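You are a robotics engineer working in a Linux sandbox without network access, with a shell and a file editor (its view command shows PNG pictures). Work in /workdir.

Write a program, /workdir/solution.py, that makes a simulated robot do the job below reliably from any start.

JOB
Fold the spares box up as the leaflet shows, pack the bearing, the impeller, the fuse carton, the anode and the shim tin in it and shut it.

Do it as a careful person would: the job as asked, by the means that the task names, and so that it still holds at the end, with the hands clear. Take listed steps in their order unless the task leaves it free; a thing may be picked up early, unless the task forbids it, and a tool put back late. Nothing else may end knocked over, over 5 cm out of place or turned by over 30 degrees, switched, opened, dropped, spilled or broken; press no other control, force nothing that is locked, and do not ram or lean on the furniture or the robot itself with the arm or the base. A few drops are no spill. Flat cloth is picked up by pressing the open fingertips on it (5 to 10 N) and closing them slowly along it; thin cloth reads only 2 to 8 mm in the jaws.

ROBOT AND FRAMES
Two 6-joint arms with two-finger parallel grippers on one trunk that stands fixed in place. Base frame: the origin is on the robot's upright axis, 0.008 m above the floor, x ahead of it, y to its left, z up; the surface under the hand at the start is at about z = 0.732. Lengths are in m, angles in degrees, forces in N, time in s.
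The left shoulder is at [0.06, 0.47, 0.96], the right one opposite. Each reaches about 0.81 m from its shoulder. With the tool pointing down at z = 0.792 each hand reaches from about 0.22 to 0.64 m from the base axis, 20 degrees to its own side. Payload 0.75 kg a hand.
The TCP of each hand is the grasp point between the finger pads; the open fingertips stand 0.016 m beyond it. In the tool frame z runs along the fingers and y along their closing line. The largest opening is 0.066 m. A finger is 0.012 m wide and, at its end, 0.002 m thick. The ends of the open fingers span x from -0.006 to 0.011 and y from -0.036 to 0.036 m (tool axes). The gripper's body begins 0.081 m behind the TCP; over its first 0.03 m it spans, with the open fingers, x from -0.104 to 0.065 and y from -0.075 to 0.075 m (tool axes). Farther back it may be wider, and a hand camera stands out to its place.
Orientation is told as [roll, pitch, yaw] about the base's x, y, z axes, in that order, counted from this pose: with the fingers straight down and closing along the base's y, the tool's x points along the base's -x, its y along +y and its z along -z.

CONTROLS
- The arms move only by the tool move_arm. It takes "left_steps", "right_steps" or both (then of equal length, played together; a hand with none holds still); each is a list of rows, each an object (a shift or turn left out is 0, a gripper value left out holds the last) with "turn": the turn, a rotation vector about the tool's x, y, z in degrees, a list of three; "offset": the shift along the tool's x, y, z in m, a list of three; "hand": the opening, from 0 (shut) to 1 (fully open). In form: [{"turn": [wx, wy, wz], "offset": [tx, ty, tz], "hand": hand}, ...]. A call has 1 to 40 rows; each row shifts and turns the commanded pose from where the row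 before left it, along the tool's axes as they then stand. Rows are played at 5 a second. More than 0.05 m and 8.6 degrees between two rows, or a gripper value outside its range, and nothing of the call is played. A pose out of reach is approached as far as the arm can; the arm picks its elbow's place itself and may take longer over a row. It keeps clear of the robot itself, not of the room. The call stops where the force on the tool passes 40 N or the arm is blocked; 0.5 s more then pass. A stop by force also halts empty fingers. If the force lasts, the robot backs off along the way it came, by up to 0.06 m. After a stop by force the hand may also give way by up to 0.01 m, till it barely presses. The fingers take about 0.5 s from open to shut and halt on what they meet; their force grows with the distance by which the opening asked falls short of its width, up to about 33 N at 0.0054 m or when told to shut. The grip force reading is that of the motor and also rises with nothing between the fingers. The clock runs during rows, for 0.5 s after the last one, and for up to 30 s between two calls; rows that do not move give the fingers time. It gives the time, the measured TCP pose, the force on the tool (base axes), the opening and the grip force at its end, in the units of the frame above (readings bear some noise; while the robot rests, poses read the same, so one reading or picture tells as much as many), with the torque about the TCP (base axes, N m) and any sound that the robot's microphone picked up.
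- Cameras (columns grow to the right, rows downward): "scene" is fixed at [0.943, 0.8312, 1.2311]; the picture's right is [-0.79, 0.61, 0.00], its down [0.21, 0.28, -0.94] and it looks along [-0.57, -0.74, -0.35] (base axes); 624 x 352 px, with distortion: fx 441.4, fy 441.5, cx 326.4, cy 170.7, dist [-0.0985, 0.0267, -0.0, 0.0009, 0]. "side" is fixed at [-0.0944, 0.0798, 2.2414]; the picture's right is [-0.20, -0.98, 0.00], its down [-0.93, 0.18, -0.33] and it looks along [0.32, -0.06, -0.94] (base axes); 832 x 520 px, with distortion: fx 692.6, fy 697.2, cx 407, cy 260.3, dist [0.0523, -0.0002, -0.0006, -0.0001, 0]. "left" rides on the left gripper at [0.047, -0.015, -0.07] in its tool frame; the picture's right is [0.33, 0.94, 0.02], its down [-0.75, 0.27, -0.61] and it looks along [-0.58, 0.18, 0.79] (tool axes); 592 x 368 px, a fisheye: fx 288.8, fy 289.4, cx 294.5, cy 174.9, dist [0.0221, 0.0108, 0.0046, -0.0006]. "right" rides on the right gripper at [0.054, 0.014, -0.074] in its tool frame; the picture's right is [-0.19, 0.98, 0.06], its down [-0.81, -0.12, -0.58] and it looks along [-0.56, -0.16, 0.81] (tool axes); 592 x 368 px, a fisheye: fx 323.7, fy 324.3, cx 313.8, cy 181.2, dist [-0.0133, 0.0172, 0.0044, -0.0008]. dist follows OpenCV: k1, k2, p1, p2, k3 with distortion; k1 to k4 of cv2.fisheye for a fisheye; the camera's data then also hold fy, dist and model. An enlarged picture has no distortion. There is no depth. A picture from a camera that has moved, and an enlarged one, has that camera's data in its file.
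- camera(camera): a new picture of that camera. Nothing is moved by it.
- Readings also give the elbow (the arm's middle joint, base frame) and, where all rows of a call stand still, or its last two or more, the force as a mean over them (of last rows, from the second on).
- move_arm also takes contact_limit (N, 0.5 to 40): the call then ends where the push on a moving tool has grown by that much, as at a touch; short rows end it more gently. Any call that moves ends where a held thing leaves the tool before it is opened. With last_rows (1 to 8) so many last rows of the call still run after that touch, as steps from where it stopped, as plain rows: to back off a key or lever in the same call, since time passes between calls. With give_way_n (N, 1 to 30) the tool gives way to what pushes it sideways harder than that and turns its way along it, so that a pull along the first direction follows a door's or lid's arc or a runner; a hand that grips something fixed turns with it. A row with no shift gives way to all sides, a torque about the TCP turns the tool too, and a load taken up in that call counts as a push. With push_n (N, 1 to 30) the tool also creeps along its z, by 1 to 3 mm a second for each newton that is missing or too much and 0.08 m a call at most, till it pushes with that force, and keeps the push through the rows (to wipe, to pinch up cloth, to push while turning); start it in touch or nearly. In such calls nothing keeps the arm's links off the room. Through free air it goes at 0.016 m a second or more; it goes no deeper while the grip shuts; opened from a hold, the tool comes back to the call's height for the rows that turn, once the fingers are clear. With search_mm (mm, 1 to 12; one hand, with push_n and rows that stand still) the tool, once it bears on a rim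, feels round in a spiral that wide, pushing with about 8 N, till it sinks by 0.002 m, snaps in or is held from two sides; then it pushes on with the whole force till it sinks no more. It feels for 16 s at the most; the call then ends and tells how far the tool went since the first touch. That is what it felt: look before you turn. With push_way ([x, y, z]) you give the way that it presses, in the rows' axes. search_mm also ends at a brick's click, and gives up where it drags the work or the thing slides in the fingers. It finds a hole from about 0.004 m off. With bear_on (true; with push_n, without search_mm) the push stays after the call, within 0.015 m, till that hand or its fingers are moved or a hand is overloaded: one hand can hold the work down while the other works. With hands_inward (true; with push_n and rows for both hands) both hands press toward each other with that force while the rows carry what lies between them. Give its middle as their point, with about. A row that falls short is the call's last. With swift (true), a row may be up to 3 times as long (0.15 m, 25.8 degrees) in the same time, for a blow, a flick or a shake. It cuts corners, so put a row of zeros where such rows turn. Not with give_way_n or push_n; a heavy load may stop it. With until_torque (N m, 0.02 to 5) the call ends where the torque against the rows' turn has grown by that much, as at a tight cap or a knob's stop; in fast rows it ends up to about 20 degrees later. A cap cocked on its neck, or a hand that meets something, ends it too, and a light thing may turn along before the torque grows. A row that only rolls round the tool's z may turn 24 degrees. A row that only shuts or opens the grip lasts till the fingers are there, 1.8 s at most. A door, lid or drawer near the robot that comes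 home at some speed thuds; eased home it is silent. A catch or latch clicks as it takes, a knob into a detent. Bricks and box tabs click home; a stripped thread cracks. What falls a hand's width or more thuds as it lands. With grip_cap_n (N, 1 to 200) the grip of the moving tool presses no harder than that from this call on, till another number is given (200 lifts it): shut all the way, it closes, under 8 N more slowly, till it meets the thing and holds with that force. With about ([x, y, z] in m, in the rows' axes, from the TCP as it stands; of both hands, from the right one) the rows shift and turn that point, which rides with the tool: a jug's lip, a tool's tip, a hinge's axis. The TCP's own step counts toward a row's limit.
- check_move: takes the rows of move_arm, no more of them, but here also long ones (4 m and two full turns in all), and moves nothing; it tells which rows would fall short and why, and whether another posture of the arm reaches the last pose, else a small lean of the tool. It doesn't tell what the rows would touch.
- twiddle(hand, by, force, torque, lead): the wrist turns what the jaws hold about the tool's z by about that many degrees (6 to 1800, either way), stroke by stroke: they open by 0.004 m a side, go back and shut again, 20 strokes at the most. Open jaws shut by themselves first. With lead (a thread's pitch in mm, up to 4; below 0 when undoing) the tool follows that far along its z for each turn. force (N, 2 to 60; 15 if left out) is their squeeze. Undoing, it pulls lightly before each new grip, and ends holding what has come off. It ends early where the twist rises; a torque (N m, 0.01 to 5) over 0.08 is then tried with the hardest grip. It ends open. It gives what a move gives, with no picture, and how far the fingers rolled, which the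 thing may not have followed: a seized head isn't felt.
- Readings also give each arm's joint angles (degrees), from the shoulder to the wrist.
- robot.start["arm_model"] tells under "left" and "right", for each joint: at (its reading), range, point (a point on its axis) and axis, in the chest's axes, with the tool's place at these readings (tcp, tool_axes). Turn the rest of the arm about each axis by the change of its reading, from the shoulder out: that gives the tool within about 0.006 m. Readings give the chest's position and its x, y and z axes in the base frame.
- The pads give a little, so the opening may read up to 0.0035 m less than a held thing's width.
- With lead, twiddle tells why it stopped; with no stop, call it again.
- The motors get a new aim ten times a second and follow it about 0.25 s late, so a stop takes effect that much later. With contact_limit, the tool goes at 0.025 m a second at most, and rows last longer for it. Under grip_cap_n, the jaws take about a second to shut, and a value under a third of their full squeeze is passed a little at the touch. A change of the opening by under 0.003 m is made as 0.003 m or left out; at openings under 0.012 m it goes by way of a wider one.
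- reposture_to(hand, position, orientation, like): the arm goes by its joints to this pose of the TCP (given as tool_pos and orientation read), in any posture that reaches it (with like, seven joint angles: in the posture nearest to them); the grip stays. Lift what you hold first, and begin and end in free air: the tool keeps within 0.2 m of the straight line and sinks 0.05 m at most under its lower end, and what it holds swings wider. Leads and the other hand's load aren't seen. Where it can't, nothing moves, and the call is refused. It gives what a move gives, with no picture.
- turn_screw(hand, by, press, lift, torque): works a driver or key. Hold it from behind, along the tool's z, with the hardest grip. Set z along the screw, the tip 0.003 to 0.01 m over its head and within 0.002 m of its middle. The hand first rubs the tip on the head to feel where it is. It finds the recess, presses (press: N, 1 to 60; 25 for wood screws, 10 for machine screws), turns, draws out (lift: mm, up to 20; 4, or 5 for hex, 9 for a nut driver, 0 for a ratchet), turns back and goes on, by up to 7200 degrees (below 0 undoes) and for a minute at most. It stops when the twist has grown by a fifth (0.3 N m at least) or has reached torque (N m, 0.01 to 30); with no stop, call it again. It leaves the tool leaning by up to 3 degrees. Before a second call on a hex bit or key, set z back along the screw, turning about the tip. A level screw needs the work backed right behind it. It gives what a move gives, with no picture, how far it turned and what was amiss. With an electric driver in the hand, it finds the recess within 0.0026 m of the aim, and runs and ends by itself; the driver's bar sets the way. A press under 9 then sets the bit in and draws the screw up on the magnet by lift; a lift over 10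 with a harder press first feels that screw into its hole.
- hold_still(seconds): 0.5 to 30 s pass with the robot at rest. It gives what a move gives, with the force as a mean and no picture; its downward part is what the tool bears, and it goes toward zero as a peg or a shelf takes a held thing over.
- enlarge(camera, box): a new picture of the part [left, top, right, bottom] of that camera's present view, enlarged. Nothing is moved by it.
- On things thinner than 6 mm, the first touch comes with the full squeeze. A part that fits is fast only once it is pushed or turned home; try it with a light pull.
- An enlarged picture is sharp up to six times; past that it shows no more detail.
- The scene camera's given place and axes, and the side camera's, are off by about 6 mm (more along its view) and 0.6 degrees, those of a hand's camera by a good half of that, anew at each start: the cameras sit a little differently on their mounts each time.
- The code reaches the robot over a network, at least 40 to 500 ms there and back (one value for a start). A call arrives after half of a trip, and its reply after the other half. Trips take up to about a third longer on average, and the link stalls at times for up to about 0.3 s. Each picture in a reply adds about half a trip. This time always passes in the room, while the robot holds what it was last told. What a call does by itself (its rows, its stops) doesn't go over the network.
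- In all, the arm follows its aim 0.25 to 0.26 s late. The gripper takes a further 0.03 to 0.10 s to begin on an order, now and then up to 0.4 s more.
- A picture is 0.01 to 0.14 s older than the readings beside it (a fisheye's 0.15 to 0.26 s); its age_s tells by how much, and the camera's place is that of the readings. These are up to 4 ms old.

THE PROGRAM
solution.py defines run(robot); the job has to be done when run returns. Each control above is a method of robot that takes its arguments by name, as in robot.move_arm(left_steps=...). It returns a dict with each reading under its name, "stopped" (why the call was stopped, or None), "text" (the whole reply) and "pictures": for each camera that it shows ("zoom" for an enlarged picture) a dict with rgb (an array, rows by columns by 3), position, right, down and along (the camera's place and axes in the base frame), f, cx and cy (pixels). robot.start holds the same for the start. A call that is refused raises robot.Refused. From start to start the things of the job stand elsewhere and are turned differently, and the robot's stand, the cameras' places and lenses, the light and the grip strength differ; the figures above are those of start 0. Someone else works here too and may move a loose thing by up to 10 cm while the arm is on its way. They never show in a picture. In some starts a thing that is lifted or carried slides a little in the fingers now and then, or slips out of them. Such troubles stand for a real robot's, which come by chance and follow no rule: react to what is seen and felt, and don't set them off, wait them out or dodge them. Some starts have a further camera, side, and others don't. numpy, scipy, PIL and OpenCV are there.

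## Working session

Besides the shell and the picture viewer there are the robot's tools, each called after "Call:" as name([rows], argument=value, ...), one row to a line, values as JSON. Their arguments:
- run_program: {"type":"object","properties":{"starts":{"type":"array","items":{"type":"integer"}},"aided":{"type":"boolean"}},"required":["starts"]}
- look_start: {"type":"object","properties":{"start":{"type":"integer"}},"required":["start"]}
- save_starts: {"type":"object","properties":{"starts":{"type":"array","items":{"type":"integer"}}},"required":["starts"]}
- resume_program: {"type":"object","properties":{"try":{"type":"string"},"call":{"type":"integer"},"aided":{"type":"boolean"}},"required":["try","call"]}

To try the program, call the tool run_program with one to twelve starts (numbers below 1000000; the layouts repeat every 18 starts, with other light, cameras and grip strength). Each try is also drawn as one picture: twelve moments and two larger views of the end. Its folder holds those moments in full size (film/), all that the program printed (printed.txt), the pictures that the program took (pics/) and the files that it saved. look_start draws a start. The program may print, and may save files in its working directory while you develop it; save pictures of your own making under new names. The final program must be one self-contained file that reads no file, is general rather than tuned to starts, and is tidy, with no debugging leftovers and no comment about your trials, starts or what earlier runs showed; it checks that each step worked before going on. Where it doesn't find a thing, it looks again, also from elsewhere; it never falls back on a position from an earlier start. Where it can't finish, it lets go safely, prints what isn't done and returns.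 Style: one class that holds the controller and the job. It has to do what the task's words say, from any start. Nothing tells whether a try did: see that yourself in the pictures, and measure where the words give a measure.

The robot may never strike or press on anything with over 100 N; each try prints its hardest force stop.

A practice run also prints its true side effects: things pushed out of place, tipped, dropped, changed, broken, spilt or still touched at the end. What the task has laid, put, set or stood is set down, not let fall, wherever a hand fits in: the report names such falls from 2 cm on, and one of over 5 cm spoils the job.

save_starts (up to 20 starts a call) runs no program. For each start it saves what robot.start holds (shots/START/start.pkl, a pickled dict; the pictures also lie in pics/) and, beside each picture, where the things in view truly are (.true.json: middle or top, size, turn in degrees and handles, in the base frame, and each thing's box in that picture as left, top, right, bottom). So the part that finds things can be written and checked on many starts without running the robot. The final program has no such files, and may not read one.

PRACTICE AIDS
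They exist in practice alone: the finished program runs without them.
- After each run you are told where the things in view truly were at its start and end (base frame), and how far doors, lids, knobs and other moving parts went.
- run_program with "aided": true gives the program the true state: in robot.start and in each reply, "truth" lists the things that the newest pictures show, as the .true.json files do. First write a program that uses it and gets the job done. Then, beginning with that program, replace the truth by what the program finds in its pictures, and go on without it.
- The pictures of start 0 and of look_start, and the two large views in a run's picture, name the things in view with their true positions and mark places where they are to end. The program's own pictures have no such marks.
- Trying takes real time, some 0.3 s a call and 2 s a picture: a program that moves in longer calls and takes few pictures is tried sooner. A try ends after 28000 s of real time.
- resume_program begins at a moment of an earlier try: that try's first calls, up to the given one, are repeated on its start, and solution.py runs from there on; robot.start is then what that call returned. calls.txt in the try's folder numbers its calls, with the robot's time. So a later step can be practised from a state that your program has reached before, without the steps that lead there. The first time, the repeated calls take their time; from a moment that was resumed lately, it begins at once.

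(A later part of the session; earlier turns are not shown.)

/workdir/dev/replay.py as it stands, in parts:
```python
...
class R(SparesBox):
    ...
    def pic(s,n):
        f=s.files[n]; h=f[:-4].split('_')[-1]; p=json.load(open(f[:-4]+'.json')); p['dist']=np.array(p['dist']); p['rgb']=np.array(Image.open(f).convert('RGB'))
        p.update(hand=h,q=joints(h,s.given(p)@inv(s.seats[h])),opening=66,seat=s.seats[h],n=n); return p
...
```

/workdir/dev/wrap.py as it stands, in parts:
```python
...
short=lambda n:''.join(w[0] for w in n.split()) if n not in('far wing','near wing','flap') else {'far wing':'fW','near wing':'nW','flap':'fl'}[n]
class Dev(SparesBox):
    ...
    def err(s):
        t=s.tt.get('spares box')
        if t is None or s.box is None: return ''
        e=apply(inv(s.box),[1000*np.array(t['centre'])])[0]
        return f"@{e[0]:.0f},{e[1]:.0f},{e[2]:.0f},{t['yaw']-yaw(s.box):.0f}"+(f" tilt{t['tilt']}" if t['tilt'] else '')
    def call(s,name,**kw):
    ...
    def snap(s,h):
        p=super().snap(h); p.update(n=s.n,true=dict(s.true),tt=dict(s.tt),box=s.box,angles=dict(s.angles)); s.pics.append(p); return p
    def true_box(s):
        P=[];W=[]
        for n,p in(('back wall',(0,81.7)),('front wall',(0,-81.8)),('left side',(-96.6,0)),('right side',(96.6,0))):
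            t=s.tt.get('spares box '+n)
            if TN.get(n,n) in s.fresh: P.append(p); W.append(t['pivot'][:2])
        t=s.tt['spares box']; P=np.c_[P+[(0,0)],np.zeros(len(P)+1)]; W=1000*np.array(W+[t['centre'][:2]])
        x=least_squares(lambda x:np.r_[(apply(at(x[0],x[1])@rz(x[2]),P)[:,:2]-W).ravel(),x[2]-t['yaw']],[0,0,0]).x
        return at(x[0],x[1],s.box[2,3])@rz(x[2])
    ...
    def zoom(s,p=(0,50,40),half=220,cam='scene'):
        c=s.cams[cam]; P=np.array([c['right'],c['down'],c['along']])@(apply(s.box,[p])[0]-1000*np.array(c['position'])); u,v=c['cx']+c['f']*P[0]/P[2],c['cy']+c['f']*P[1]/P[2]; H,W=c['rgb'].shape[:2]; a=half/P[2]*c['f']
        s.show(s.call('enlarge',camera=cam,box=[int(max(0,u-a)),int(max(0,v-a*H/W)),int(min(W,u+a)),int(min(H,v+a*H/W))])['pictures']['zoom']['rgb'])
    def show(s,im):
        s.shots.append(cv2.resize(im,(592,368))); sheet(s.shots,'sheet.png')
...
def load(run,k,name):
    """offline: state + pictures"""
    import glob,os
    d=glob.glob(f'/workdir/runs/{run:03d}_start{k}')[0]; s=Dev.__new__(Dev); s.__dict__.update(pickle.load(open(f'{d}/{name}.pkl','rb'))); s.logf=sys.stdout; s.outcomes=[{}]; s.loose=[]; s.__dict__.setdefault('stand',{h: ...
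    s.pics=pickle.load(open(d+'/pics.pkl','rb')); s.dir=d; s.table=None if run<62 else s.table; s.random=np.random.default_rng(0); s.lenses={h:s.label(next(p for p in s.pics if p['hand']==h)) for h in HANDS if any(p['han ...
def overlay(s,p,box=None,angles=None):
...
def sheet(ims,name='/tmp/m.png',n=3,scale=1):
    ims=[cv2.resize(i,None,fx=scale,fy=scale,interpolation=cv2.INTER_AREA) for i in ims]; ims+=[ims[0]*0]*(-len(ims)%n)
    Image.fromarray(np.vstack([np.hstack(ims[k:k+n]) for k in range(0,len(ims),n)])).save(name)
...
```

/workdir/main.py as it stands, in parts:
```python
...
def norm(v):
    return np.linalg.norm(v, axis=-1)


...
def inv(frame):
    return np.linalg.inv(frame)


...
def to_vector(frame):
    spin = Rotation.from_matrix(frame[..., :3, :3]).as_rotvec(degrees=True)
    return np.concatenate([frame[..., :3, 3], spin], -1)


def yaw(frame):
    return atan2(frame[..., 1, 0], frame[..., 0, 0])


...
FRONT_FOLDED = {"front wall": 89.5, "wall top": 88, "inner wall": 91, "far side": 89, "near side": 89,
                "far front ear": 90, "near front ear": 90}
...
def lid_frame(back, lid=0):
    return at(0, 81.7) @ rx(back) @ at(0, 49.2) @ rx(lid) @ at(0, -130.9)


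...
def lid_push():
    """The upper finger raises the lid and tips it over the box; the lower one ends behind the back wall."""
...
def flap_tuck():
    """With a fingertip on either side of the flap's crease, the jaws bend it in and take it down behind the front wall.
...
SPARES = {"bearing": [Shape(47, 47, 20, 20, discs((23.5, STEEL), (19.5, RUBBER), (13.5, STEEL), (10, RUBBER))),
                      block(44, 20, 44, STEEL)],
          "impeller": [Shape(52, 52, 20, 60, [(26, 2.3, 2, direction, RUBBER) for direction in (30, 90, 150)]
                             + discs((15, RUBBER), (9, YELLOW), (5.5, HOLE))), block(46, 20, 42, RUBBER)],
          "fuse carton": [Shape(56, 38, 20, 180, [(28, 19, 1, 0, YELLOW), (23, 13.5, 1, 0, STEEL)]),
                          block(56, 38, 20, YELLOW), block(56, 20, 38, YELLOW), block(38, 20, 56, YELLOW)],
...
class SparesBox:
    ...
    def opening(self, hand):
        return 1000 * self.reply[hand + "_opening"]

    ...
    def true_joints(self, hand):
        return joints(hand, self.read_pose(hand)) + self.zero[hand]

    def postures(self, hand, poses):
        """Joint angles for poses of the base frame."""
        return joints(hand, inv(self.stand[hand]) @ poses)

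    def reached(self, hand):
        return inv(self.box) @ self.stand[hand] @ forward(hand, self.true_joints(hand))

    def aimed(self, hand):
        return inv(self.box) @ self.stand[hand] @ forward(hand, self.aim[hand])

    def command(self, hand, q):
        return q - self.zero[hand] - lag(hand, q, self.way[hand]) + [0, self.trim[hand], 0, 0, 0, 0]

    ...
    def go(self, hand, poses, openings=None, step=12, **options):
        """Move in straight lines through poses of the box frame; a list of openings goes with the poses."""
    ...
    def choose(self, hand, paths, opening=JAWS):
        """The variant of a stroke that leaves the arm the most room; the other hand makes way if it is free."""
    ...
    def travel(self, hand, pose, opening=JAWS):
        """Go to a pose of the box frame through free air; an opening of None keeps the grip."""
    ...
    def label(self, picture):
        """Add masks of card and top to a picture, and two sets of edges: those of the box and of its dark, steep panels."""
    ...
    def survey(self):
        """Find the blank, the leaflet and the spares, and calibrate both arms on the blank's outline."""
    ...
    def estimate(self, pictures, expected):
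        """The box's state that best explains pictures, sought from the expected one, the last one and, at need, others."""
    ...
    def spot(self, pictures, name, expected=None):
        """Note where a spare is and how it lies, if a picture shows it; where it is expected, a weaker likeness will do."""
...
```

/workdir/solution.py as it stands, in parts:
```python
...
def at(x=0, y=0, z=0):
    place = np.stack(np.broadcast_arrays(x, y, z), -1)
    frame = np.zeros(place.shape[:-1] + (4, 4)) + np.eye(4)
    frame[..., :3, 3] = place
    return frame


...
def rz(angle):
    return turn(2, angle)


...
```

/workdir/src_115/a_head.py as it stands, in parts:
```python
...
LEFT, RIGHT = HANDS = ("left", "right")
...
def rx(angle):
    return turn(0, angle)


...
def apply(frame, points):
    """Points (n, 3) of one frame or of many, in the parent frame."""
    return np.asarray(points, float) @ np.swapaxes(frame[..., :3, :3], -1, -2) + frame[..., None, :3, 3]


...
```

View /tmp/m.png

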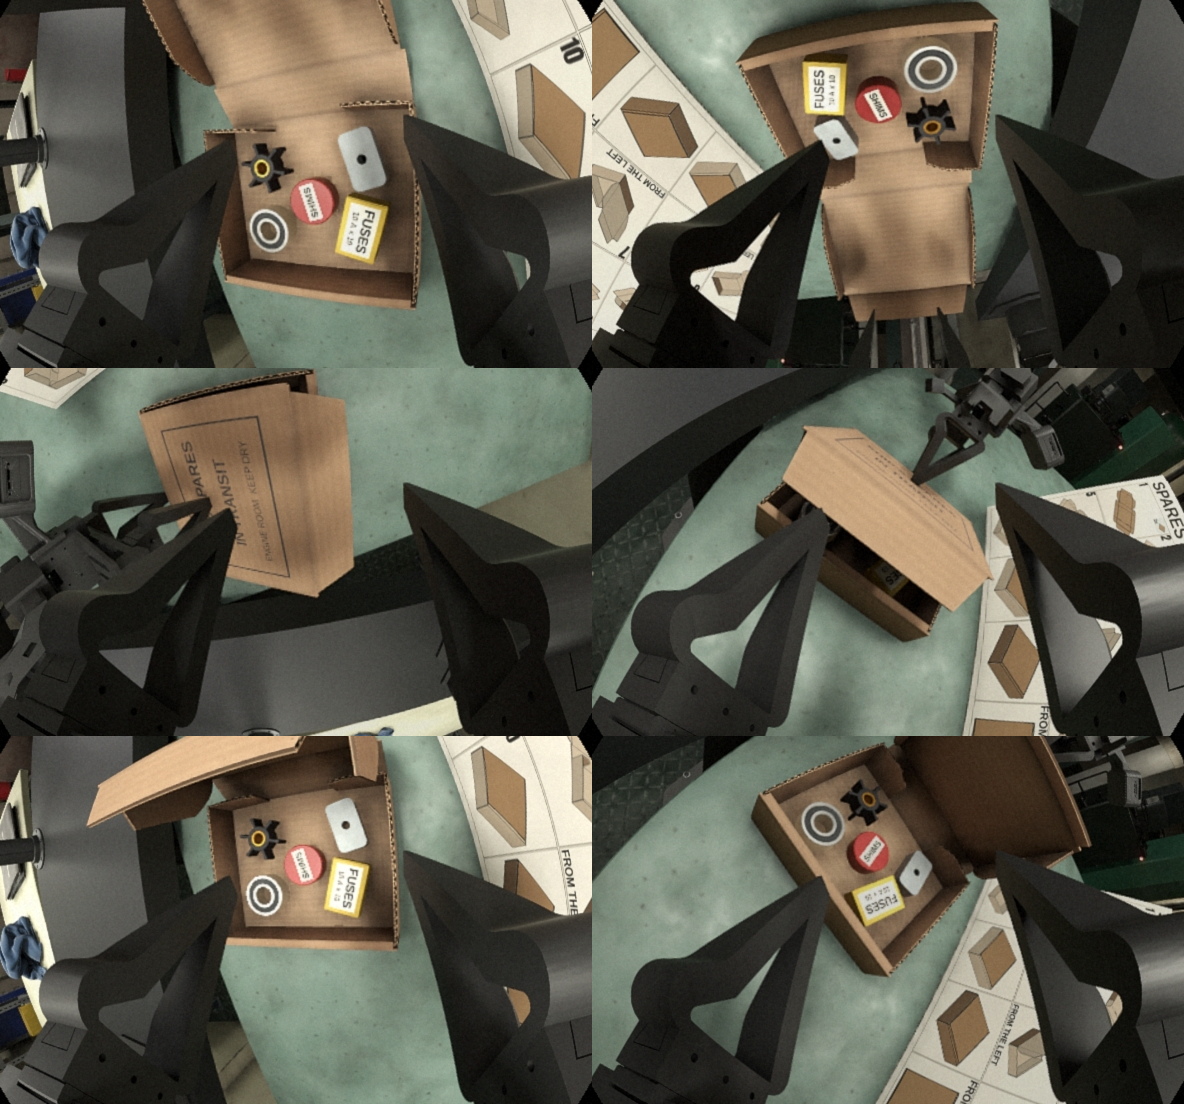

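```bash
cd /workdir && cat > dev/peek.py <<'E'
import sys; sys.path.insert(0,'/workdir/dev')
from wrap import *
def run(robot):
    s=Dev(robot); r=robot.start
    print([r[k] for k in('left_force','right_force','right_opening','right_grip_force')])
    t=s.tt['spares box']; s.box=at(*1000*np.array(t['centre']))@rz(t['yaw'])
    s.zoom((0,20,40),150)
    if 'side' in s.cams: s.zoom((0,20,40),150,'side')
    for h in HANDS: s.show(s.snap(h)['rgb'])
    print(t['centre'],t['yaw'],t['tilt'],' '.join(f"{short(k)}{v:.0f}" for k,v in s.true.items()))
E
cp dev/peek.py solution.py
```

```text
(no output)
```

Call:
resume_program(try="115_start351", call=565, aided=true)

```text
start 351: the program crashed; ended at 1612 s after 0 calls; force stops 0; side effects: sb box lid is still touched; picture: runs/116_start351/film.png
truly, at the start (base frame, m): spares box middle [0.381, -0.103, 0.751], turned 21.0 degrees; bearing middle [0.384, -0.399, 0.76], turned 77.0 degrees; spares box inside top [0.38, -0.101, 0.753], turned 21.0 degrees; impeller middle [0.495, -0.364, 0.76], turned 123.0 degrees; fuse carton middle [0.675, -0.428, 0.76], turned -122.0 degrees; anode middle [0.54, 0.221, 0.759], turned 127.0 degrees; shim tin middle [0.339, 0.292, 0.76], turned -120.0 degrees; spares box back wall middle [0.343, -0.003, 0.751], turned to -0.0 degrees (shut 90.0, open 0.0); spares box lid middle [0.308, 0.091, 0.751], turned to 0.0 degrees (shut 90.0, open 0.0); spares box right back ear middle [0.457, 0.039, 0.751], turned to 0.0 degrees (shut 90.0, open 0.0); spares box right lid wing middle [0.411, 0.133, 0.751], turned to 0.0 degrees (shut 90.0, open 0.0); spares box left back ear middle [0.23, -0.046, 0.751], turned to 0.0 degrees (shut 90.0, open 0.0); spares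 box left lid wing middle [0.203, 0.055, 0.751], turned to 0.0 degrees (shut 90.0, open 0.0); spares box right side middle [0.494, -0.06, 0.751], turned to 0.0 degrees (shut 90.0, open 0.0); spares box lid flap middle [0.274, 0.182, 0.751], turned to 0.0 degrees (shut 90.0, open 0.0); spares box left side middle [0.267, -0.145, 0.751], turned to 0.0 degrees (shut 90.0, open 0.0)
truly, at the end (base frame, m): spares box middle [0.366, -0.109, 0.751], turned 1.0 degrees; bearing middle [0.315, -0.14, 0.763], turned 141.0 degrees; spares box inside top [0.366, -0.108, 0.753], turned 1.0 degrees; impeller middle [0.315, -0.075, 0.763], turned 46.0 degrees; fuse carton middle [0.411, -0.134, 0.763], turned -105.0 degrees; anode middle [0.415, -0.071, 0.762], turned 105.0 degrees; shim tin middle [0.365, -0.109, 0.763], turned 105.0 degrees; spares box back wall middle [0.365, -0.028, 0.776], turned to 90.7 degrees (shut 90.0, open 0.0); spares box lid middle [0.365, -0.094, 0.839], turned to 58.9 degrees (shut 90.0, open 0.0); spares box right back ear middle [0.434, -0.033, 0.776], turned to 96.3 degrees (shut 90.0, open 0.0); spares box left back ear middle [0.295, -0.035, 0.776], turned to 97.2 degrees (shut 90.0, open 0.0); spares box lid flap middle [0.366, -0.179, 0.871], turned to 50.1 degrees (shut 90.0, open 0.0); spares box right lid wing middle [0.456, -0.106, 0.824], turned to 94.7 degrees (shut 90.0, open 0.0); spares box left lid wing middle [0.275, -0.108, 0.824], turned to 95.0 degrees (shut 90.0, open 0.0); spares box right side middle [0.462, -0.108, 0.776], turned to 89.9 degrees (shut 90.0, open 0.0); spares box left side middle [0.269, -0.11, 0.776], turned to 89.5 degrees (shut 90.0, open 0.0)
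truly, parts that move: spares box back wall turns from 90 (shut) to 0 (open) degrees: -0 at the start, -0 to 90.8 on the way, 90.7 at the end; spares box lid turns from 90 (shut) to 0 (open) degrees: 0 at the start, -1.8 to 58.9 on the way, 58.9 at the end; spares box right back ear turns from 90 (shut) to 0 (open) degrees: 0 at the start, -7.8 to 172 on the way, 96.3 at the end; spares box right lid wing turns from 90 (shut) to 0 (open) degrees: 0 at the start, 0 to 172 on the way, 94.7 at the end; spares box left back ear turns from 90 (shut) to 0 (open) degrees: 0 at the start, -32.6 to 172 on the way, 97.2 at the end; spares box left lid wing turns from 90 (shut) to 0 (open) degrees: 0 at the start, 0 to 172 on the way, 95 at the end; spares box right side turns from 90 (shut) to 0 (open) degrees: 0 at the start, 0 to 138.4 on the way, 89.9 at the end; spares box lid flap turns from 90 (shut) to 0 (open) degrees: 0 at the start, -40.6 to 54.8 on the way, 50.1 at the end
[[-9.0, 13.7, 3.5], [2.7, 0.4, 5.5], 0.066, 0.1]
Traceback (most recent call last):
  File "solution.py", line 7, in run
    s.zoom((0,20,40),150)
    ~~~~~~^^^^^^^^^^^^^^^
  File "/workdir/dev/wrap.py", line 56, in zoom
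    c=s.cams[cam]; P=np.array([c['right'],c['down'],c['along']])@(apply(s.box,[p])[0]-1000*np.array(c['position'])); u,v=c['cx']+c['f']*P[0]/P[2],c['cy']+c['f']*P[1]/P[2]; H,W=c['rgb'].shape[:2]; a=half/P[2]*c['f']
      ~~~~~~^^^^^
KeyError: 'scene'
```

Call:
resume_program(try="115_start351", call=569, aided=true)

```text
start 351: the program crashed; ended at 1630 s after 0 calls; force stops 0; side effects: sb box lid is still touched; picture: runs/117_start351/film.png
truly, at the start (base frame, m): spares box middle [0.381, -0.103, 0.751], turned 21.0 degrees; bearing middle [0.384, -0.399, 0.76], turned 77.0 degrees; spares box inside top [0.38, -0.101, 0.753], turned 21.0 degrees; impeller middle [0.495, -0.364, 0.76], turned 123.0 degrees; fuse carton middle [0.675, -0.428, 0.76], turned -122.0 degrees; anode middle [0.54, 0.221, 0.759], turned 127.0 degrees; shim tin middle [0.339, 0.292, 0.76], turned -120.0 degrees; spares box back wall middle [0.343, -0.003, 0.751], turned to -0.0 degrees (shut 90.0, open 0.0); spares box lid middle [0.308, 0.091, 0.751], turned to 0.0 degrees (shut 90.0, open 0.0); spares box right back ear middle [0.457, 0.039, 0.751], turned to 0.0 degrees (shut 90.0, open 0.0); spares box right lid wing middle [0.411, 0.133, 0.751], turned to 0.0 degrees (shut 90.0, open 0.0); spares box left back ear middle [0.23, -0.046, 0.751], turned to 0.0 degrees (shut 90.0, open 0.0); spares box left lid wing middle [0.203, 0.055, 0.751], turned to 0.0 degrees (shut 90.0, open 0.0); spares box right side middle [0.494, -0.06, 0.751], turned to 0.0 degrees (shut 90.0, open 0.0); spares box lid flap middle [0.274, 0.182, 0.751], turned to 0.0 degrees (shut 90.0, open 0.0); spares box left side middle [0.267, -0.145, 0.751], turned to 0.0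 degrees (shut 90.0, open 0.0)
truly, at the end (base frame, m): bearing middle [0.315, -0.139, 0.763], turned 141.0 degrees; spares box inside top [0.366, -0.106, 0.753], turned 1.0 degrees; spares box wall top middle [0.367, -0.186, 0.8], turned to 90.0 degrees (shut 90.0, open 0.0); spares box lid flap middle [0.367, -0.196, 0.799], turned to 30.1 degrees (shut 90.0, open 0.0); spares box back wall middle [0.365, -0.026, 0.776], turned to 90.0 degrees (shut 90.0, open 0.0); spares box inner wall middle [0.367, -0.182, 0.776], turned to 89.2 degrees (shut 90.0, open 0.0); spares box front wall middle [0.367, -0.189, 0.776], turned to 89.4 degrees (shut 90.0, open 0.0); spares box lid middle [0.366, -0.102, 0.804], turned to 87.0 degrees (shut 90.0, open 0.0); spares box left back ear middle [0.296, -0.03, 0.776], turned to 90.0 degrees (shut 90.0, open 0.0); spares box left front ear middle [0.299, -0.186, 0.776], turned to 89.6 degrees (shut 90.0, open 0.0); spares box left lid wing middle [0.275, -0.107, 0.786], turned to 94.4 degrees (shut 90.0, open 0.0); spares box right side middle [0.462, -0.106, 0.776], turned to 89.9 degrees (shut 90.0, open 0.0); spares box left side middle [0.269, -0.108, 0.776], turned to 89.5 degrees (shut 90.0, open 0.0); leaflet middle [0.642, -0.085, 0.882], turned -76.0 degrees
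truly, parts that move: spares box back wall turns from 90 (shut) to 0 (open) degrees: -0 at the start, -0 to 90.7 on the way, 90 at the end; spares box lid turns from 90 (shut) to 0 (open) degrees: 0 at the start, 0 to 87 on the way, 87 at the end; spares box right back ear turns from 90 (shut) to 0 (open) degrees: 0 at the start, 0 to 0 on the way, 0 at the end; spares box right lid wing turns from 90 (shut) to 0 (open) degrees: 0 at the start, 0 to 0 on the way, 0 at the end; spares box left back ear turns from 90 (shut) to 0 (open) degrees: 0 at the start, 0 to 97.2 on the way, 90 at the end; spares box left lid wing turns from 90 (shut) to 0 (open) degrees: 0 at the start, 0 to 95 on the way, 94.4 at the end; spares box right side turns from 90 (shut) to 0 (open) degrees: 0 at the start, 0 to 89.9 on the way, 89.9 at the end; spares box lid flap turns from 90 (shut) to 0 (open) degrees: 0 at the start, 0 to 107.8 on the way, 30.1 at the end
[[9.8, -13.5, -5.9], [-11.1, -11.0, 6.3], 0.0589, 0.1]
Traceback (most recent call last):
  File "solution.py", line 7, in run
    s.zoom((0,20,40),150)
    ~~~~~~^^^^^^^^^^^^^^^
  File "/workdir/dev/wrap.py", line 56, in zoom
    c=s.cams[cam]; P=np.array([c['right'],c['down'],c['along']])@(apply(s.box,[p])[0]-1000*np.array(c['position'])); u,v=c['cx']+c['f']*P[0]/P[2],c['cy']+c['f']*P[1]/P[2]; H,W=c['rgb'].shape[:2]; a=half/P[2]*c['f']
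      ~~~~~~^^^^^
KeyError: 'scene'
```

Call:
save_starts(starts=[351])

```text
shots/351: start.pkl, pics/000_scene.true.json, pics/000_right.true.json, pics/000_left.true.json, pics/000_side.true.json
```

```bash
cd /workdir && cp solution_115.py solution.py; python3 -c "
import cv2,numpy as np
cv2.imwrite('/tmp/m.png',np.vstack([cv2.imread(f'runs/{r}_start351/sheet.png')[:368] for r in (116,117)]))"
```

```text
[ WARN:0@0.006] global loadsave.cpp:275 findDecoder imread_('runs/116_start351/sheet.png'): can't open/read file: check file path/integrity
Traceback (most recent call last):
  File "<string>", line 3, in <module>
    cv2.imwrite('/tmp/m.png',np.vstack([cv2.imread(f'runs/{r}_start351/sheet.png')[:368] for r in (116,117)]))
                                        ~~~~~~~~~~~~~~~~~~~~~~~~~~~~~~~~~~~~~~~~~~^^^^^^
TypeError: 'NoneType' object is not subscriptable
```

View /tmp/m.png

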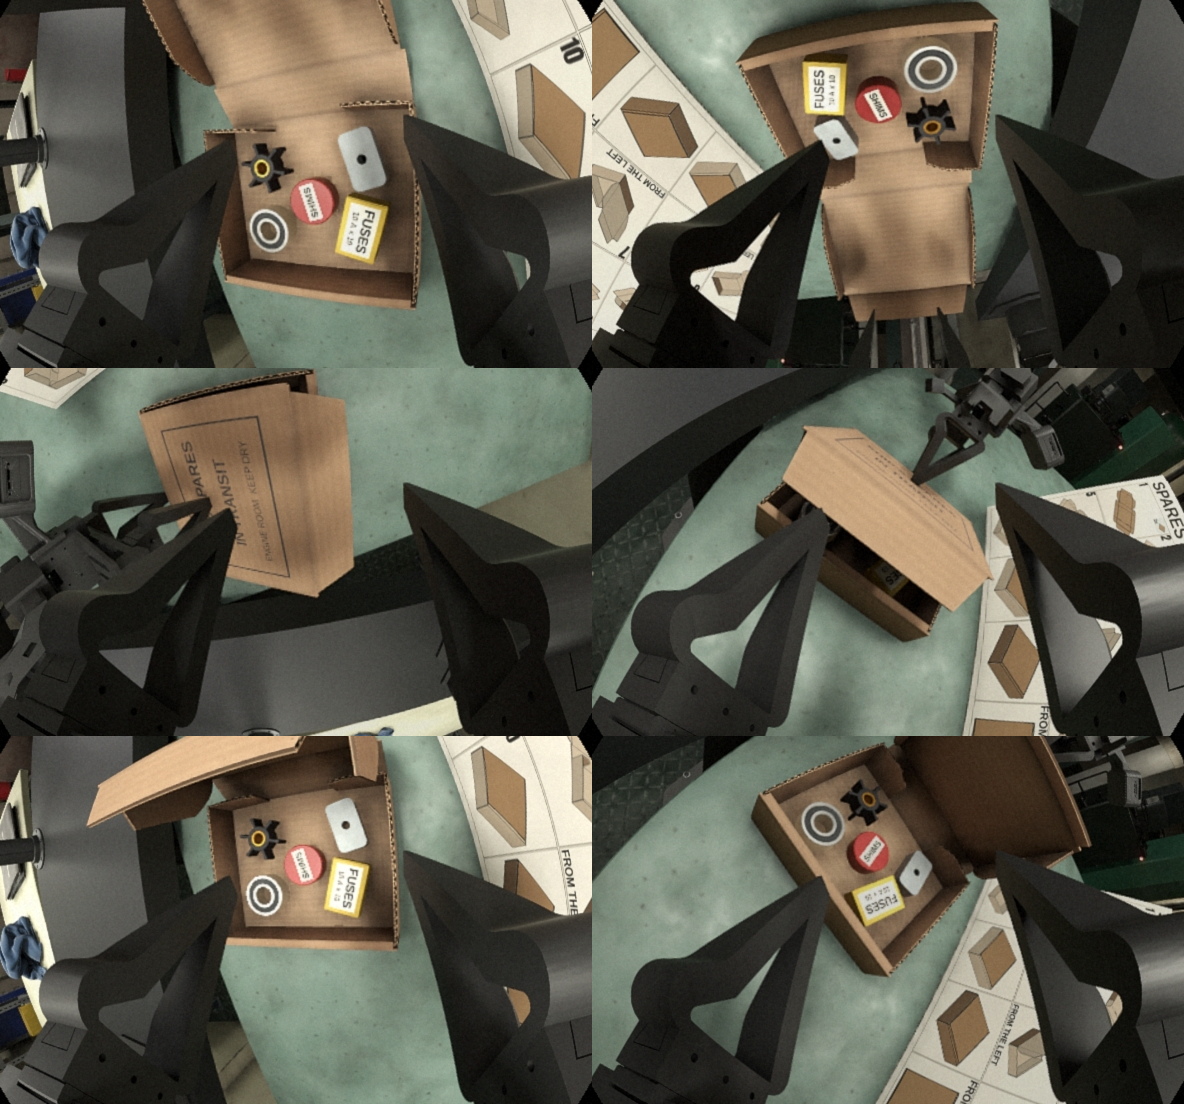

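```bash
cd /workdir && cat > /tmp/t6.py <<'E'
import sys; sys.path.insert(0,'/workdir/dev')
from replay import *
s=R(115,351); s.n=1; s.survey(); print(s.zero)
s.angles.update(FRONT_FOLDED); s.angles.update({'far back ear':95,'near back ear':95,'back wall':35,'far wing':94,'near wing':94,'flap':50})
s.box=at(366,-105,s.box[2,3])@rz(1)
P=[s.label(s.pic(n)) for n in (546,549,551)]
print(s.estimate(P,{}),s.box[:3,3],yaw(s.box))
for n in SPARES:
    s.spot(P,n,s.box); s.packed[n]=inv(s.box)@s.spares.pop(n)
s.box0=s.box
s.angles.update({'back wall':90,'lid':30})
P=[s.label(s.pic(n)) for n in (561,563,565)]
print(s.estimate(P,{'flap':50,'lid':58}),s.box[:3,3],yaw(s.box),s.angles['flap'],s.angles['lid'])
sheet([overlay(s,p) for p in P])
pickle.dump({k:v for k,v in s.__dict__.items() if k not in('robot','pics','reply')},open('/workdir/keep/S351.pkl','wb'))
E
python3 /tmp/t6.py
```

```text
 CAL [6, 8, 10, 12, 14, 16, 18] [3, 4] 0.21 [ 377.3 -104.5  754. ] 19.9
 FURN (array([ 545., -116.]), 13) [-365.  -530.   195.   772.4]
 CAL [6, 8, 10, 12, 14, 16, 18, 21, 23, 27, 29, 31, 33, 35, 37, 39] [12, 4] 0.29 [ 377.7 -107.2  753. ] 19.8
 CAL [6, 8, 10, 12, 14, 16, 18, 21, 23, 27, 29, 31, 33, 35, 37, 39, 43, 46, 48, 50, 52, 54, 56, 59, 61] [12, 13] 0.35 [ 377.6 -105.8  752.2] 19.8
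 CAL [6, 8, 10, 12, 14, 16, 18, 21, 23, 27, 29, 31, 33, 35, 37, 39, 43, 46, 48, 50, 52, 54, 56, 59, 61] [12, 13] 0.33 [ 377.5 -105.7  752.3] 19.8
 FURN (array([ 545., -116.]), 13) [-355. -540.  190.  585.]
{'left': array([ 0.1,  0.2, -0.2, -2.7, -1.1,  1.2]), 'right': array([-2. ,  0.4,  0.3,  4.4,  2.3, -0.8])}
0.9623287671232876 [ 361.4 -113.2  752.3] -0.01947528008336644
0.8935281837160751 [ 364.8 -113.5  752.3] -0.08377761838211303 49.16455739007954 59.823492096211474
```

View /tmp/m.png

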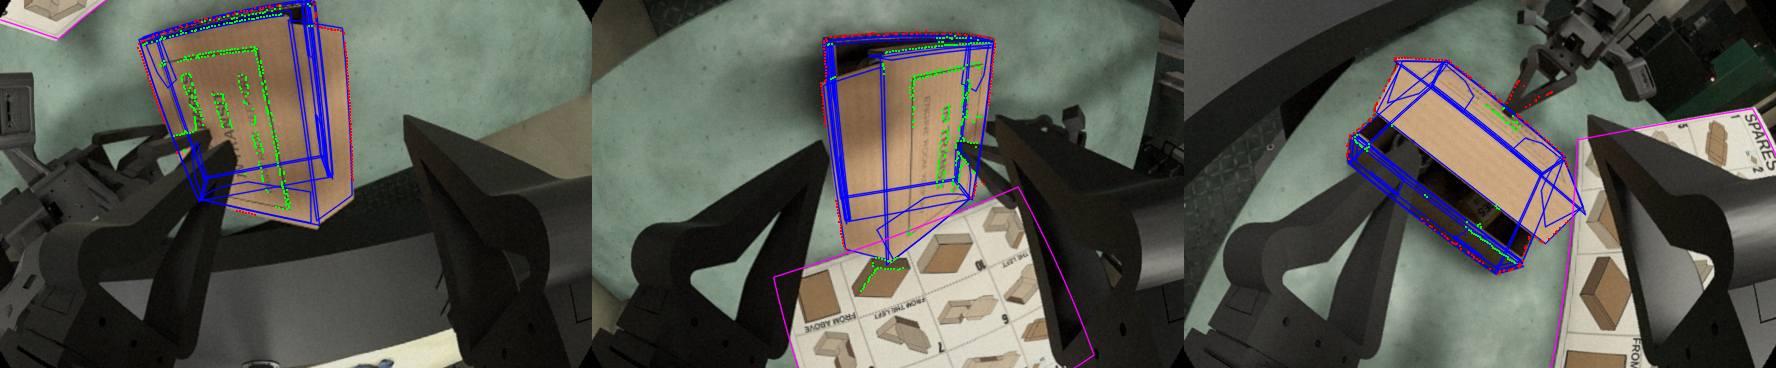

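```bash
cd /workdir && cat > dev/tuck.py <<'E'
import sys; sys.path.insert(0,'/workdir/dev')
from wrap import *
def setup(robot,k=351):
    s=Dev(robot,f'/workdir/keep/S{k}.pkl'); s.i=18; s.n=0
    s.cams=pickle.load(open(f'/workdir/shots/{k}/start.pkl','rb'))['pictures']
    for h in HANDS:
        s.aim[h]=s.true_joints(h); s.way[h]=np.zeros(6); s.sent[h]=s.command(h,s.aim[h])
    s.adrift={RIGHT}; s.call('hold_still',seconds=.5); s.corr=s.box@inv(s.true_box()); s.loose=['lid','back wall','flap']
    return s
def state(s,tag=''):
    h=RIGHT; P=s.reached(h); w=s.opening(h); tips=sorted((apply(P,[(0,g*w/2,0)])[0] for g in(1,-1)),key=lambda p:-p[1])
    F=inv(s.box)@s.corr@s.true_box()@lid_frame(s.true['back wall'],s.true['lid'])@at(0,283.8); G=F@rx(s.true['flap'])
    print(tag,'bw%.0f l%.0f f%.0f'%tuple(s.true[k] for k in('back wall','lid','flap')),'w%.0f N%.0f'%(w,s.reply['right_grip_force']),'up',apply(inv(F),[tips[0]])[0][1:].round(),'lo',apply(inv(G),[tips[1]])[0][1:].round(),'edge',(G@at(0,42))[1:3,3].round(),s.err())
E
cat > solution.py <<'E'
import sys; sys.path.insert(0,'/workdir/dev')
from tuck import *
def run(robot):
    s=setup(robot); tuck,op=flap_tuck(); s.busy=LEFT
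    push=s.choose(LEFT,lid_push(),30) if 0 else None
    T=s.choose(RIGHT,tuck,45); print([np.allclose(T,t) for t in tuck])
    s.travel(RIGHT,T[0],op[0])
    for i in range(1,len(T)):
        s.go(RIGHT,T[i:i+1],op[i:i+1],step=5,grip_cap_n=200); state(s,i)
        if i==5: s.go(LEFT,at(0,4)@s.aimed(LEFT)); state(s,'L')
        if i in(5,6,7,8,9,12): s.zoom((0,-20,50),120,'side') if i==12 else s.show(s.snap(RIGHT)['rgb'])
E
sed -n 195,232p src/a_head.py
```

```text
def blank_panels():
    """name: parent, its crease (x, y, direction in which the panel leaves it), convex pieces of its outline."""
    tab = [(35.5, -180), (71, -180), (71, -184.8), (69, -187.4), (37.2, -187.4), (35.5, -184.8)]
    panels = {
        "base": (None, (0, 0, 0), [mirrored([(96.6, -81.8), (96.6, 81.7)])]),
        "front wall": ("base", (0, -81.8, -90), [mirrored([(98.1, -131.7), (98.1, -81.8)])]),
        "wall top": ("front wall", (0, -130.6, -90), [mirrored([(94.2, -137.4), (94.2, -130.6)])]),
        "inner wall": ("wall top", (0, -137.4, -90),
                       [mirrored([(90.8, -184.8), (93.6, -137.4)]), tab, [(-x, y) for x, y in tab]]),
        "back wall": ("base", (0, 81.7, 90), [mirrored([(96.7, 81.7), (96.7, 131.7)])]),
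        "lid": ("back wall", (0, 130.9, 90), [mirrored([(93, 130.9), (93, 284.8)])]),
        "flap": ("lid", (0, 283.8, 90), [mirrored([(87, 283.8), (75.4, 324)])])}
    for g, name in SIDES.items():
        def flip(outline):
            return [[(g * x, y) for x, y in outline]]
        side, outward = name + " side", 90 - 90 * g
        panels[side] = ("base", (g * 96.6, 0, outward), flip([(96.6, -79), (145.2, -79), (145.2, 79), (96.6, 79)]))
        panels[name + " front ear"] = (side, (0, -78.2, -90), flip(
            [(100, -138.2), (133.3, -138.2), (143.3, -119), (143.3, -78.2), (100, -78.2)]))
        panels[name + " back ear"] = (side, (0, 78.3, 90), flip(
            [(100, 78.3), (143.3, 78.3), (143.3, 115.3), (133.3, 134.8), (100, 134.8)]))
        panels[name + " wing"] = ("lid", (g * 92, 0, outward), flip(
            [(92, 137.5), (100.5, 139), (108.5, 144.4), (117, 154), (125, 166.5), (132.6, 182), (132.6, 261), (92, 277)]))
    return panels


PANELS = blank_panels()
CREASE = {name: at(x, y) @ rz(a) for name, (_, (x, y, a), _) in PANELS.items()}
FROM_CREASE = {name: inv(frame) for name, frame in CREASE.items()}
PIECES = [(name, np.array([(x, y, z) for z in (-1.5, 1.5) for x, y in outline]))
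          for name, (_, _, outlines) in PANELS.items() for outline in outlines]
FRONT_FOLDED = {"front wall": 89.5, "wall top": 88, "inner wall": 91, "far side": 89, "near side": 89,
                "far front ear": 90, "near front ear": 90}
AJAR = {"back wall": 56, "lid": 30}  # where a lid that was brought over springs back to
SHUT = {"lid": 91, "back wall": 88, "flap": 88}
LEAFLET_SIZE, LEAFLET_LEAN = (420, 300), 30  # its frame lies in the middle of its foot, with x into it
```

Call:
resume_program(try="115_start351", call=565, aided=true)

```text
start 351: the program ran to its end; ended at 1643 s after 22 calls; force stops 0; side effects: sb box lid is still touched; picture: runs/119_start351/film.png
truly, at the start (base frame, m): spares box middle [0.381, -0.103, 0.751], turned 21.0 degrees; bearing middle [0.384, -0.399, 0.76], turned 77.0 degrees; spares box inside top [0.38, -0.101, 0.753], turned 21.0 degrees; impeller middle [0.495, -0.364, 0.76], turned 123.0 degrees; fuse carton middle [0.675, -0.428, 0.76], turned -122.0 degrees; anode middle [0.54, 0.221, 0.759], turned 127.0 degrees; shim tin middle [0.339, 0.292, 0.76], turned -120.0 degrees; spares box back wall middle [0.343, -0.003, 0.751], turned to -0.0 degrees (shut 90.0, open 0.0); spares box lid middle [0.308, 0.091, 0.751], turned to 0.0 degrees (shut 90.0, open 0.0); spares box right back ear middle [0.457, 0.039, 0.751], turned to 0.0 degrees (shut 90.0, open 0.0); spares box right lid wing middle [0.411, 0.133, 0.751], turned to 0.0 degrees (shut 90.0, open 0.0); spares box left back ear middle [0.23, -0.046, 0.751], turned to 0.0 degrees (shut 90.0, open 0.0); spares box left lid wing middle [0.203, 0.055, 0.751], turned to 0.0 degrees (shut 90.0, open 0.0); spares box right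 side middle [0.494, -0.06, 0.751], turned to 0.0 degrees (shut 90.0, open 0.0); spares box lid flap middle [0.274, 0.182, 0.751], turned to 0.0 degrees (shut 90.0, open 0.0); spares box left side middle [0.267, -0.145, 0.751], turned to 0.0 degrees (shut 90.0, open 0.0)
truly, at the end (base frame, m): spares box middle [0.366, -0.108, 0.751], turned 1.0 degrees; bearing middle [0.315, -0.139, 0.763], turned 141.0 degrees; spares box inside top [0.366, -0.106, 0.753], turned 1.0 degrees; spares box wall top middle [0.367, -0.186, 0.8], turned to 89.9 degrees (shut 90.0, open 0.0); spares box lid flap middle [0.367, -0.178, 0.784], turned to 88.1 degrees (shut 90.0, open 0.0); spares box back wall middle [0.365, -0.025, 0.776], turned to 87.3 degrees (shut 90.0, open 0.0); spares box front wall middle [0.367, -0.19, 0.776], turned to 89.4 degrees (shut 90.0, open 0.0); spares box inner wall middle [0.367, -0.183, 0.776], turned to 89.2 degrees (shut 90.0, open 0.0); spares box lid middle [0.366, -0.101, 0.802], turned to 91.3 degrees (shut 90.0, open 0.0); spares box left back ear middle [0.296, -0.03, 0.776], turned to 89.4 degrees (shut 90.0, open 0.0); spares box left front ear middle [0.299, -0.187, 0.776], turned to 89.6 degrees (shut 90.0, open 0.0); spares box right lid wing middle [0.456, -0.103, 0.783], turned to 93.9 degrees (shut 90.0, open 0.0); spares box left lid wing middle [0.275, -0.105, 0.783], turned to 94.1 degrees (shut 90.0, open 0.0); spares box right side middle [0.462, -0.107, 0.776], turned to 89.9 degrees (shut 90.0, open 0.0); spares box left side middle [0.269, -0.109, 0.776], turned to 89.5 degrees (shut 90.0, open 0.0); leaflet middle [0.642, -0.085, 0.882], turned -76.0 degrees
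truly, parts that move: spares box back wall turns from 90 (shut) to 0 (open) degrees: -0 at the start, -0 to 90.7 on the way, 87.3 at the end; spares box lid turns from 90 (shut) to 0 (open) degrees: 0 at the start, 0 to 91.3 on the way, 91.3 at the end; spares box right back ear turns from 90 (shut) to 0 (open) degrees: 0 at the start, 0 to 0 on the way, 0 at the end; spares box right lid wing turns from 90 (shut) to 0 (open) degrees: 0 at the start, 0 to 93.9 on the way, 93.9 at the end; spares box left back ear turns from 90 (shut) to 0 (open) degrees: 0 at the start, 0 to 97.2 on the way, 89.4 at the end; spares box left lid wing turns from 90 (shut) to 0 (open) degrees: 0 at the start, 0 to 95 on the way, 94.1 at the end; spares box right side turns from 90 (shut) to 0 (open) degrees: 0 at the start, 0 to 89.9 on the way, 89.9 at the end; spares box lid flap turns from 90 (shut) to 0 (open) degrees: 0 at the start, 0 to 114.2 on the way, 88.1 at the end
[True, False]
1 bw91 l59 f50 w47 N0 up [-23.  -7.] lo [23. -6.] edge [-91. 112.] @1,4,-1,1
2 bw91 l66 f54 w47 N0 up [-22.  -1.] lo [29.  0.] edge [-96.  88.] @0,4,-1,1
3 bw91 l66 f68 w43 N1 up [-23.  -1.] lo [28.  1.] edge [-90.  79.] @0,4,-1,1
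4 bw90 l67 f84 w40 N1 up [-24.  -2.] lo [29.  1.] edge [-79.  72.] @0,4,-1,1
5 bw89 l70 f107 w34 N1 up [-27.  -3.] lo [27.  1.] edge [-64.  61.] @1,4,-1,1
L bw86 l73 f101 w34 N2 up [-24.  -0.] lo [30.  1.] edge [-65.  64.] @1,4,-1,1
6 bw85 l75 f113 w32 N1 up [-26.  -1.] lo [31.  0.] edge [-55.  60.] @1,4,-1,1
7 bw86 l78 f114 w32 N0 up [-26.  -0.] lo [32.  0.] edge [-55.  50.] @1,5,-1,1
8 bw86 l82 f114 w33 N2 up [-27.   0.] lo [33. -0.] edge [-55.  39.] @1,5,-1,1
9 bw86 l81 f92 w43 N0 up [-22.   0.] lo [ 29. -10.] edge [-71.  41.] @1,5,-1,1
10 bw87 l84 f92 w59 N0 up [-19.   0.] lo [ 21. -37.] edge [-70.  33.] @1,5,-1,1
11 bw87 l88 f90 w59 N0 up [-18.   0.] lo [  5. -41.] edge [-70.  22.] @1,5,-1,1
12 bw87 l91 f88 w59 N0 up [-17.   1.] lo [ -2. -41.] edge [-70.  11.] @1,5,-1,1
```

```bash
cd /workdir && cp solution.py /tmp/exp1.py; cp solution_115.py solution.py
```

```text
(no output)
```

```bash
cd /workdir && sed -n 565,572p runs/115_start351/calls.txt | tr '\n' ';'; cat > solution.py <<'E'
import sys; sys.path.insert(0,'/workdir/dev')
from tuck import *
def run(robot):
    print(robot.start['text'][-300:])
    s=setup(robot); state(s); s.show(s.snap(RIGHT)['rgb']); s.show(s.snap(LEFT)['rgb']); s.zoom((0,-20,50),120,'side')
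    print(s.reached(LEFT)[:3,3],s.reached(RIGHT)[:3,3],flap_tuck()[0][0,5,:3,3],to_vector(inv(flap_tuck()[0][0,5])@s.reached(RIGHT)))
E
```

```text
565 1611.3 s camera;566 1618.6 s move_arm;567 1624.0 s move_arm;568 1625.2 s move_arm;569 1629.9 s move_arm;570 1633.0 s move_arm;571 1634.5 s move_arm;572 1638.9 s move_arm;
```

Call:
resume_program(try="115_start351", call=568, aided=true)

```text
start 351: the program ran to its end; ended at 1628 s after 4 calls; force stops 0; side effects: sb box lid is still touched; sb box flap is still touched; picture: runs/120_start351/film.png
truly, at the start (base frame, m): spares box middle [0.381, -0.103, 0.751], turned 21.0 degrees; bearing middle [0.384, -0.399, 0.76], turned 77.0 degrees; spares box inside top [0.38, -0.101, 0.753], turned 21.0 degrees; impeller middle [0.495, -0.364, 0.76], turned 123.0 degrees; fuse carton middle [0.675, -0.428, 0.76], turned -122.0 degrees; anode middle [0.54, 0.221, 0.759], turned 127.0 degrees; shim tin middle [0.339, 0.292, 0.76], turned -120.0 degrees; spares box back wall middle [0.343, -0.003, 0.751], turned to -0.0 degrees (shut 90.0, open 0.0); spares box lid middle [0.308, 0.091, 0.751], turned to 0.0 degrees (shut 90.0, open 0.0); spares box right back ear middle [0.457, 0.039, 0.751], turned to 0.0 degrees (shut 90.0, open 0.0); spares box right lid wing middle [0.411, 0.133, 0.751], turned to 0.0 degrees (shut 90.0, open 0.0); spares box left back ear middle [0.23, -0.046, 0.751], turned to 0.0 degrees (shut 90.0, open 0.0); spares box left lid wing middle [0.203, 0.055, 0.751], turned to 0.0 degrees (shut 90.0, open 0.0); spares box right side middle [0.494, -0.06, 0.751], turned to 0.0 degrees (shut 90.0, open 0.0); spares box lid flap middle [0.274, 0.182, 0.751],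 turned to 0.0 degrees (shut 90.0, open 0.0); spares box left side middle [0.267, -0.145, 0.751], turned to 0.0 degrees (shut 90.0, open 0.0)
truly, at the end (base frame, m): spares box middle [0.366, -0.109, 0.751], turned 1.0 degrees; bearing middle [0.315, -0.14, 0.763], turned 141.0 degrees; spares box lid flap middle [0.366, -0.169, 0.838], turned to 99.8 degrees (shut 90.0, open 0.0); spares box back wall middle [0.364, -0.025, 0.776], turned to 85.2 degrees (shut 90.0, open 0.0); spares box lid middle [0.365, -0.094, 0.829], turned to 72.8 degrees (shut 90.0, open 0.0); spares box wall top middle [0.366, -0.187, 0.8], turned to 89.9 degrees (shut 90.0, open 0.0); spares box inner wall middle [0.366, -0.183, 0.776], turned to 89.2 degrees (shut 90.0, open 0.0); spares box front wall middle [0.367, -0.191, 0.776], turned to 89.4 degrees (shut 90.0, open 0.0); spares box left back ear middle [0.295, -0.032, 0.776], turned to 90.9 degrees (shut 90.0, open 0.0); spares box left front ear middle [0.299, -0.188, 0.776], turned to 89.6 degrees (shut 90.0, open 0.0); spares box right lid wing middle [0.456, -0.103, 0.813], turned to 94.7 degrees (shut 90.0, open 0.0); spares box left lid wing middle [0.275, -0.105, 0.813], turned to 95.0 degrees (shut 90.0, open 0.0); spares box right side middle [0.462, -0.108, 0.776], turned to 89.9 degrees (shut 90.0, open 0.0); spares box left side middle [0.269, -0.11, 0.776], turned to 89.5 degrees (shut 90.0, open 0.0); leaflet middle [0.642, -0.085, 0.882], turned -76.0 degrees
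truly, parts that move: spares box back wall turns from 90 (shut) to 0 (open) degrees: -0 at the start, -0 to 90.7 on the way, 85.2 at the end; spares box lid turns from 90 (shut) to 0 (open) degrees: 0 at the start, 0 to 72.8 on the way, 72.8 at the end; spares box right back ear turns from 90 (shut) to 0 (open) degrees: 0 at the start, 0 to 0 on the way, 0 at the end; spares box right lid wing turns from 90 (shut) to 0 (open) degrees: 0 at the start, 0 to 94.7 on the way, 94.7 at the end; spares box left back ear turns from 90 (shut) to 0 (open) degrees: 0 at the start, 0 to 97.2 on the way, 90.9 at the end; spares box left lid wing turns from 90 (shut) to 0 (open) degrees: 0 at the start, 0 to 95 on the way, 95 at the end; spares box right side turns from 90 (shut) to 0 (open) degrees: 0 at the start, 0 to 89.9 on the way, 89.9 at the end; spares box lid flap turns from 90 (shut) to 0 (open) degrees: 0 at the start, 0 to 107.8 on the way, 99.8 at the end
.0352
right_grip_force: 1.3
right_joint angles: [32.9, 17.9, 0.0, 117.9, 53.2, 35.3, -13.1]
right_elbow: [0.185, -0.3889, 1.2269]
left joints allow a turn about the tool's z of: [200.0, -150.0]
chest position: [-0.0001, -0.0001, 0.9601]
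chest axes: [[1.0, 0.0, 0.0], [0.0, 1.0, 0.0], [0.0, 0.0, 1.0]]
 bw85 l73 f100 w35 N2 up [-24.  -1.] lo [30.  1.] edge [-65.  65.] @1,4,-1,1
[-4.5 62.6 56. ] [ -0.8 -47.1  87.1] [  0.  -45.4  87.3] [-0.8 -1.5  0.8 -0.1 -0.2 -0.3]
```

```bash
cd /workdir && cp solution_115.py solution.py; cat runs/119_start351/log.txt | cut -c1-150; ls runs | tail -2
```

```text
2 r travel/anchor [  -6 -120  195] w0 N0 P0  @1,4,-1,1
3 r travel [ -1 -34 151] w47 N0 P1  @1,4,-1,1
4 r  [  1 -51 123] w47 N0 P-1  @1,4,-1,1
5 r  [  0 -62  98] w47 N0 P2 fl54 l66 @0,4,-1,1
6 r  [  1 -59  94] w43 N1 P1 fl68 @0,4,-1,1
7 r  [  1 -55  92] w40 N1 P5 fl84 @0,4,-1,1
8 r  [  1 -48  86] w34 N1 P0 fl107 l70 @1,4,-1,1
9 l  [-5 62 53] w66 N0 P-7 fl101 bw86 l73 nbe93 @1,4,-1,1
11 r  [  2 -44  82] w32 N1 P2 fl113 l75 nbe89 @1,4,-1,1
13 r  [  2 -46  73] w32 N0 P1 fl114 l78 @1,5,-1,1
15 r  [  1 -47  61] w33 N2 P0 l82 @1,5,-1,1
17 r  [  1 -60  67] w43 N0 P6 fl92 @1,5,-1,1
19 r  [  0 -75  65] w59 N0 P3 l84 @1,5,-1,1
20 r  [  0 -78  62] w59 N0 P3 l88 @1,5,-1,1
21 r  [  0 -79  55] w59 N0 P4 fl88 l91 @1,5,-1,1
119_start351
120_start351
```

```bash
cd /workdir && cat > solution.py <<'E'
import sys; sys.path.insert(0,'/workdir/dev')
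from tuck import *
def run(robot):
    s=setup(robot); tuck,op=flap_tuck(); T=tuck[0]; s.adrift=set()
    q=s.postures(RIGHT,s.box@T); print(q.round(1),op)
    s.aim[RIGHT]=q[5]; s.way[RIGHT]=np.sign(q[5]-q[4]); s.sent[RIGHT]=s.command(RIGHT,q[5])
    c=s.call
    def call(n,**k):
        if 'right_steps' in k: print([(round(1000*norm(np.array(r['offset']))),round(66*r['hand'])) for r in k['right_steps']])
        return c(n,**k)
    s.call=call
    s.go(RIGHT,T[6:11],op[6:11],step=5); state(s)
E
```

```text
(no output)
```

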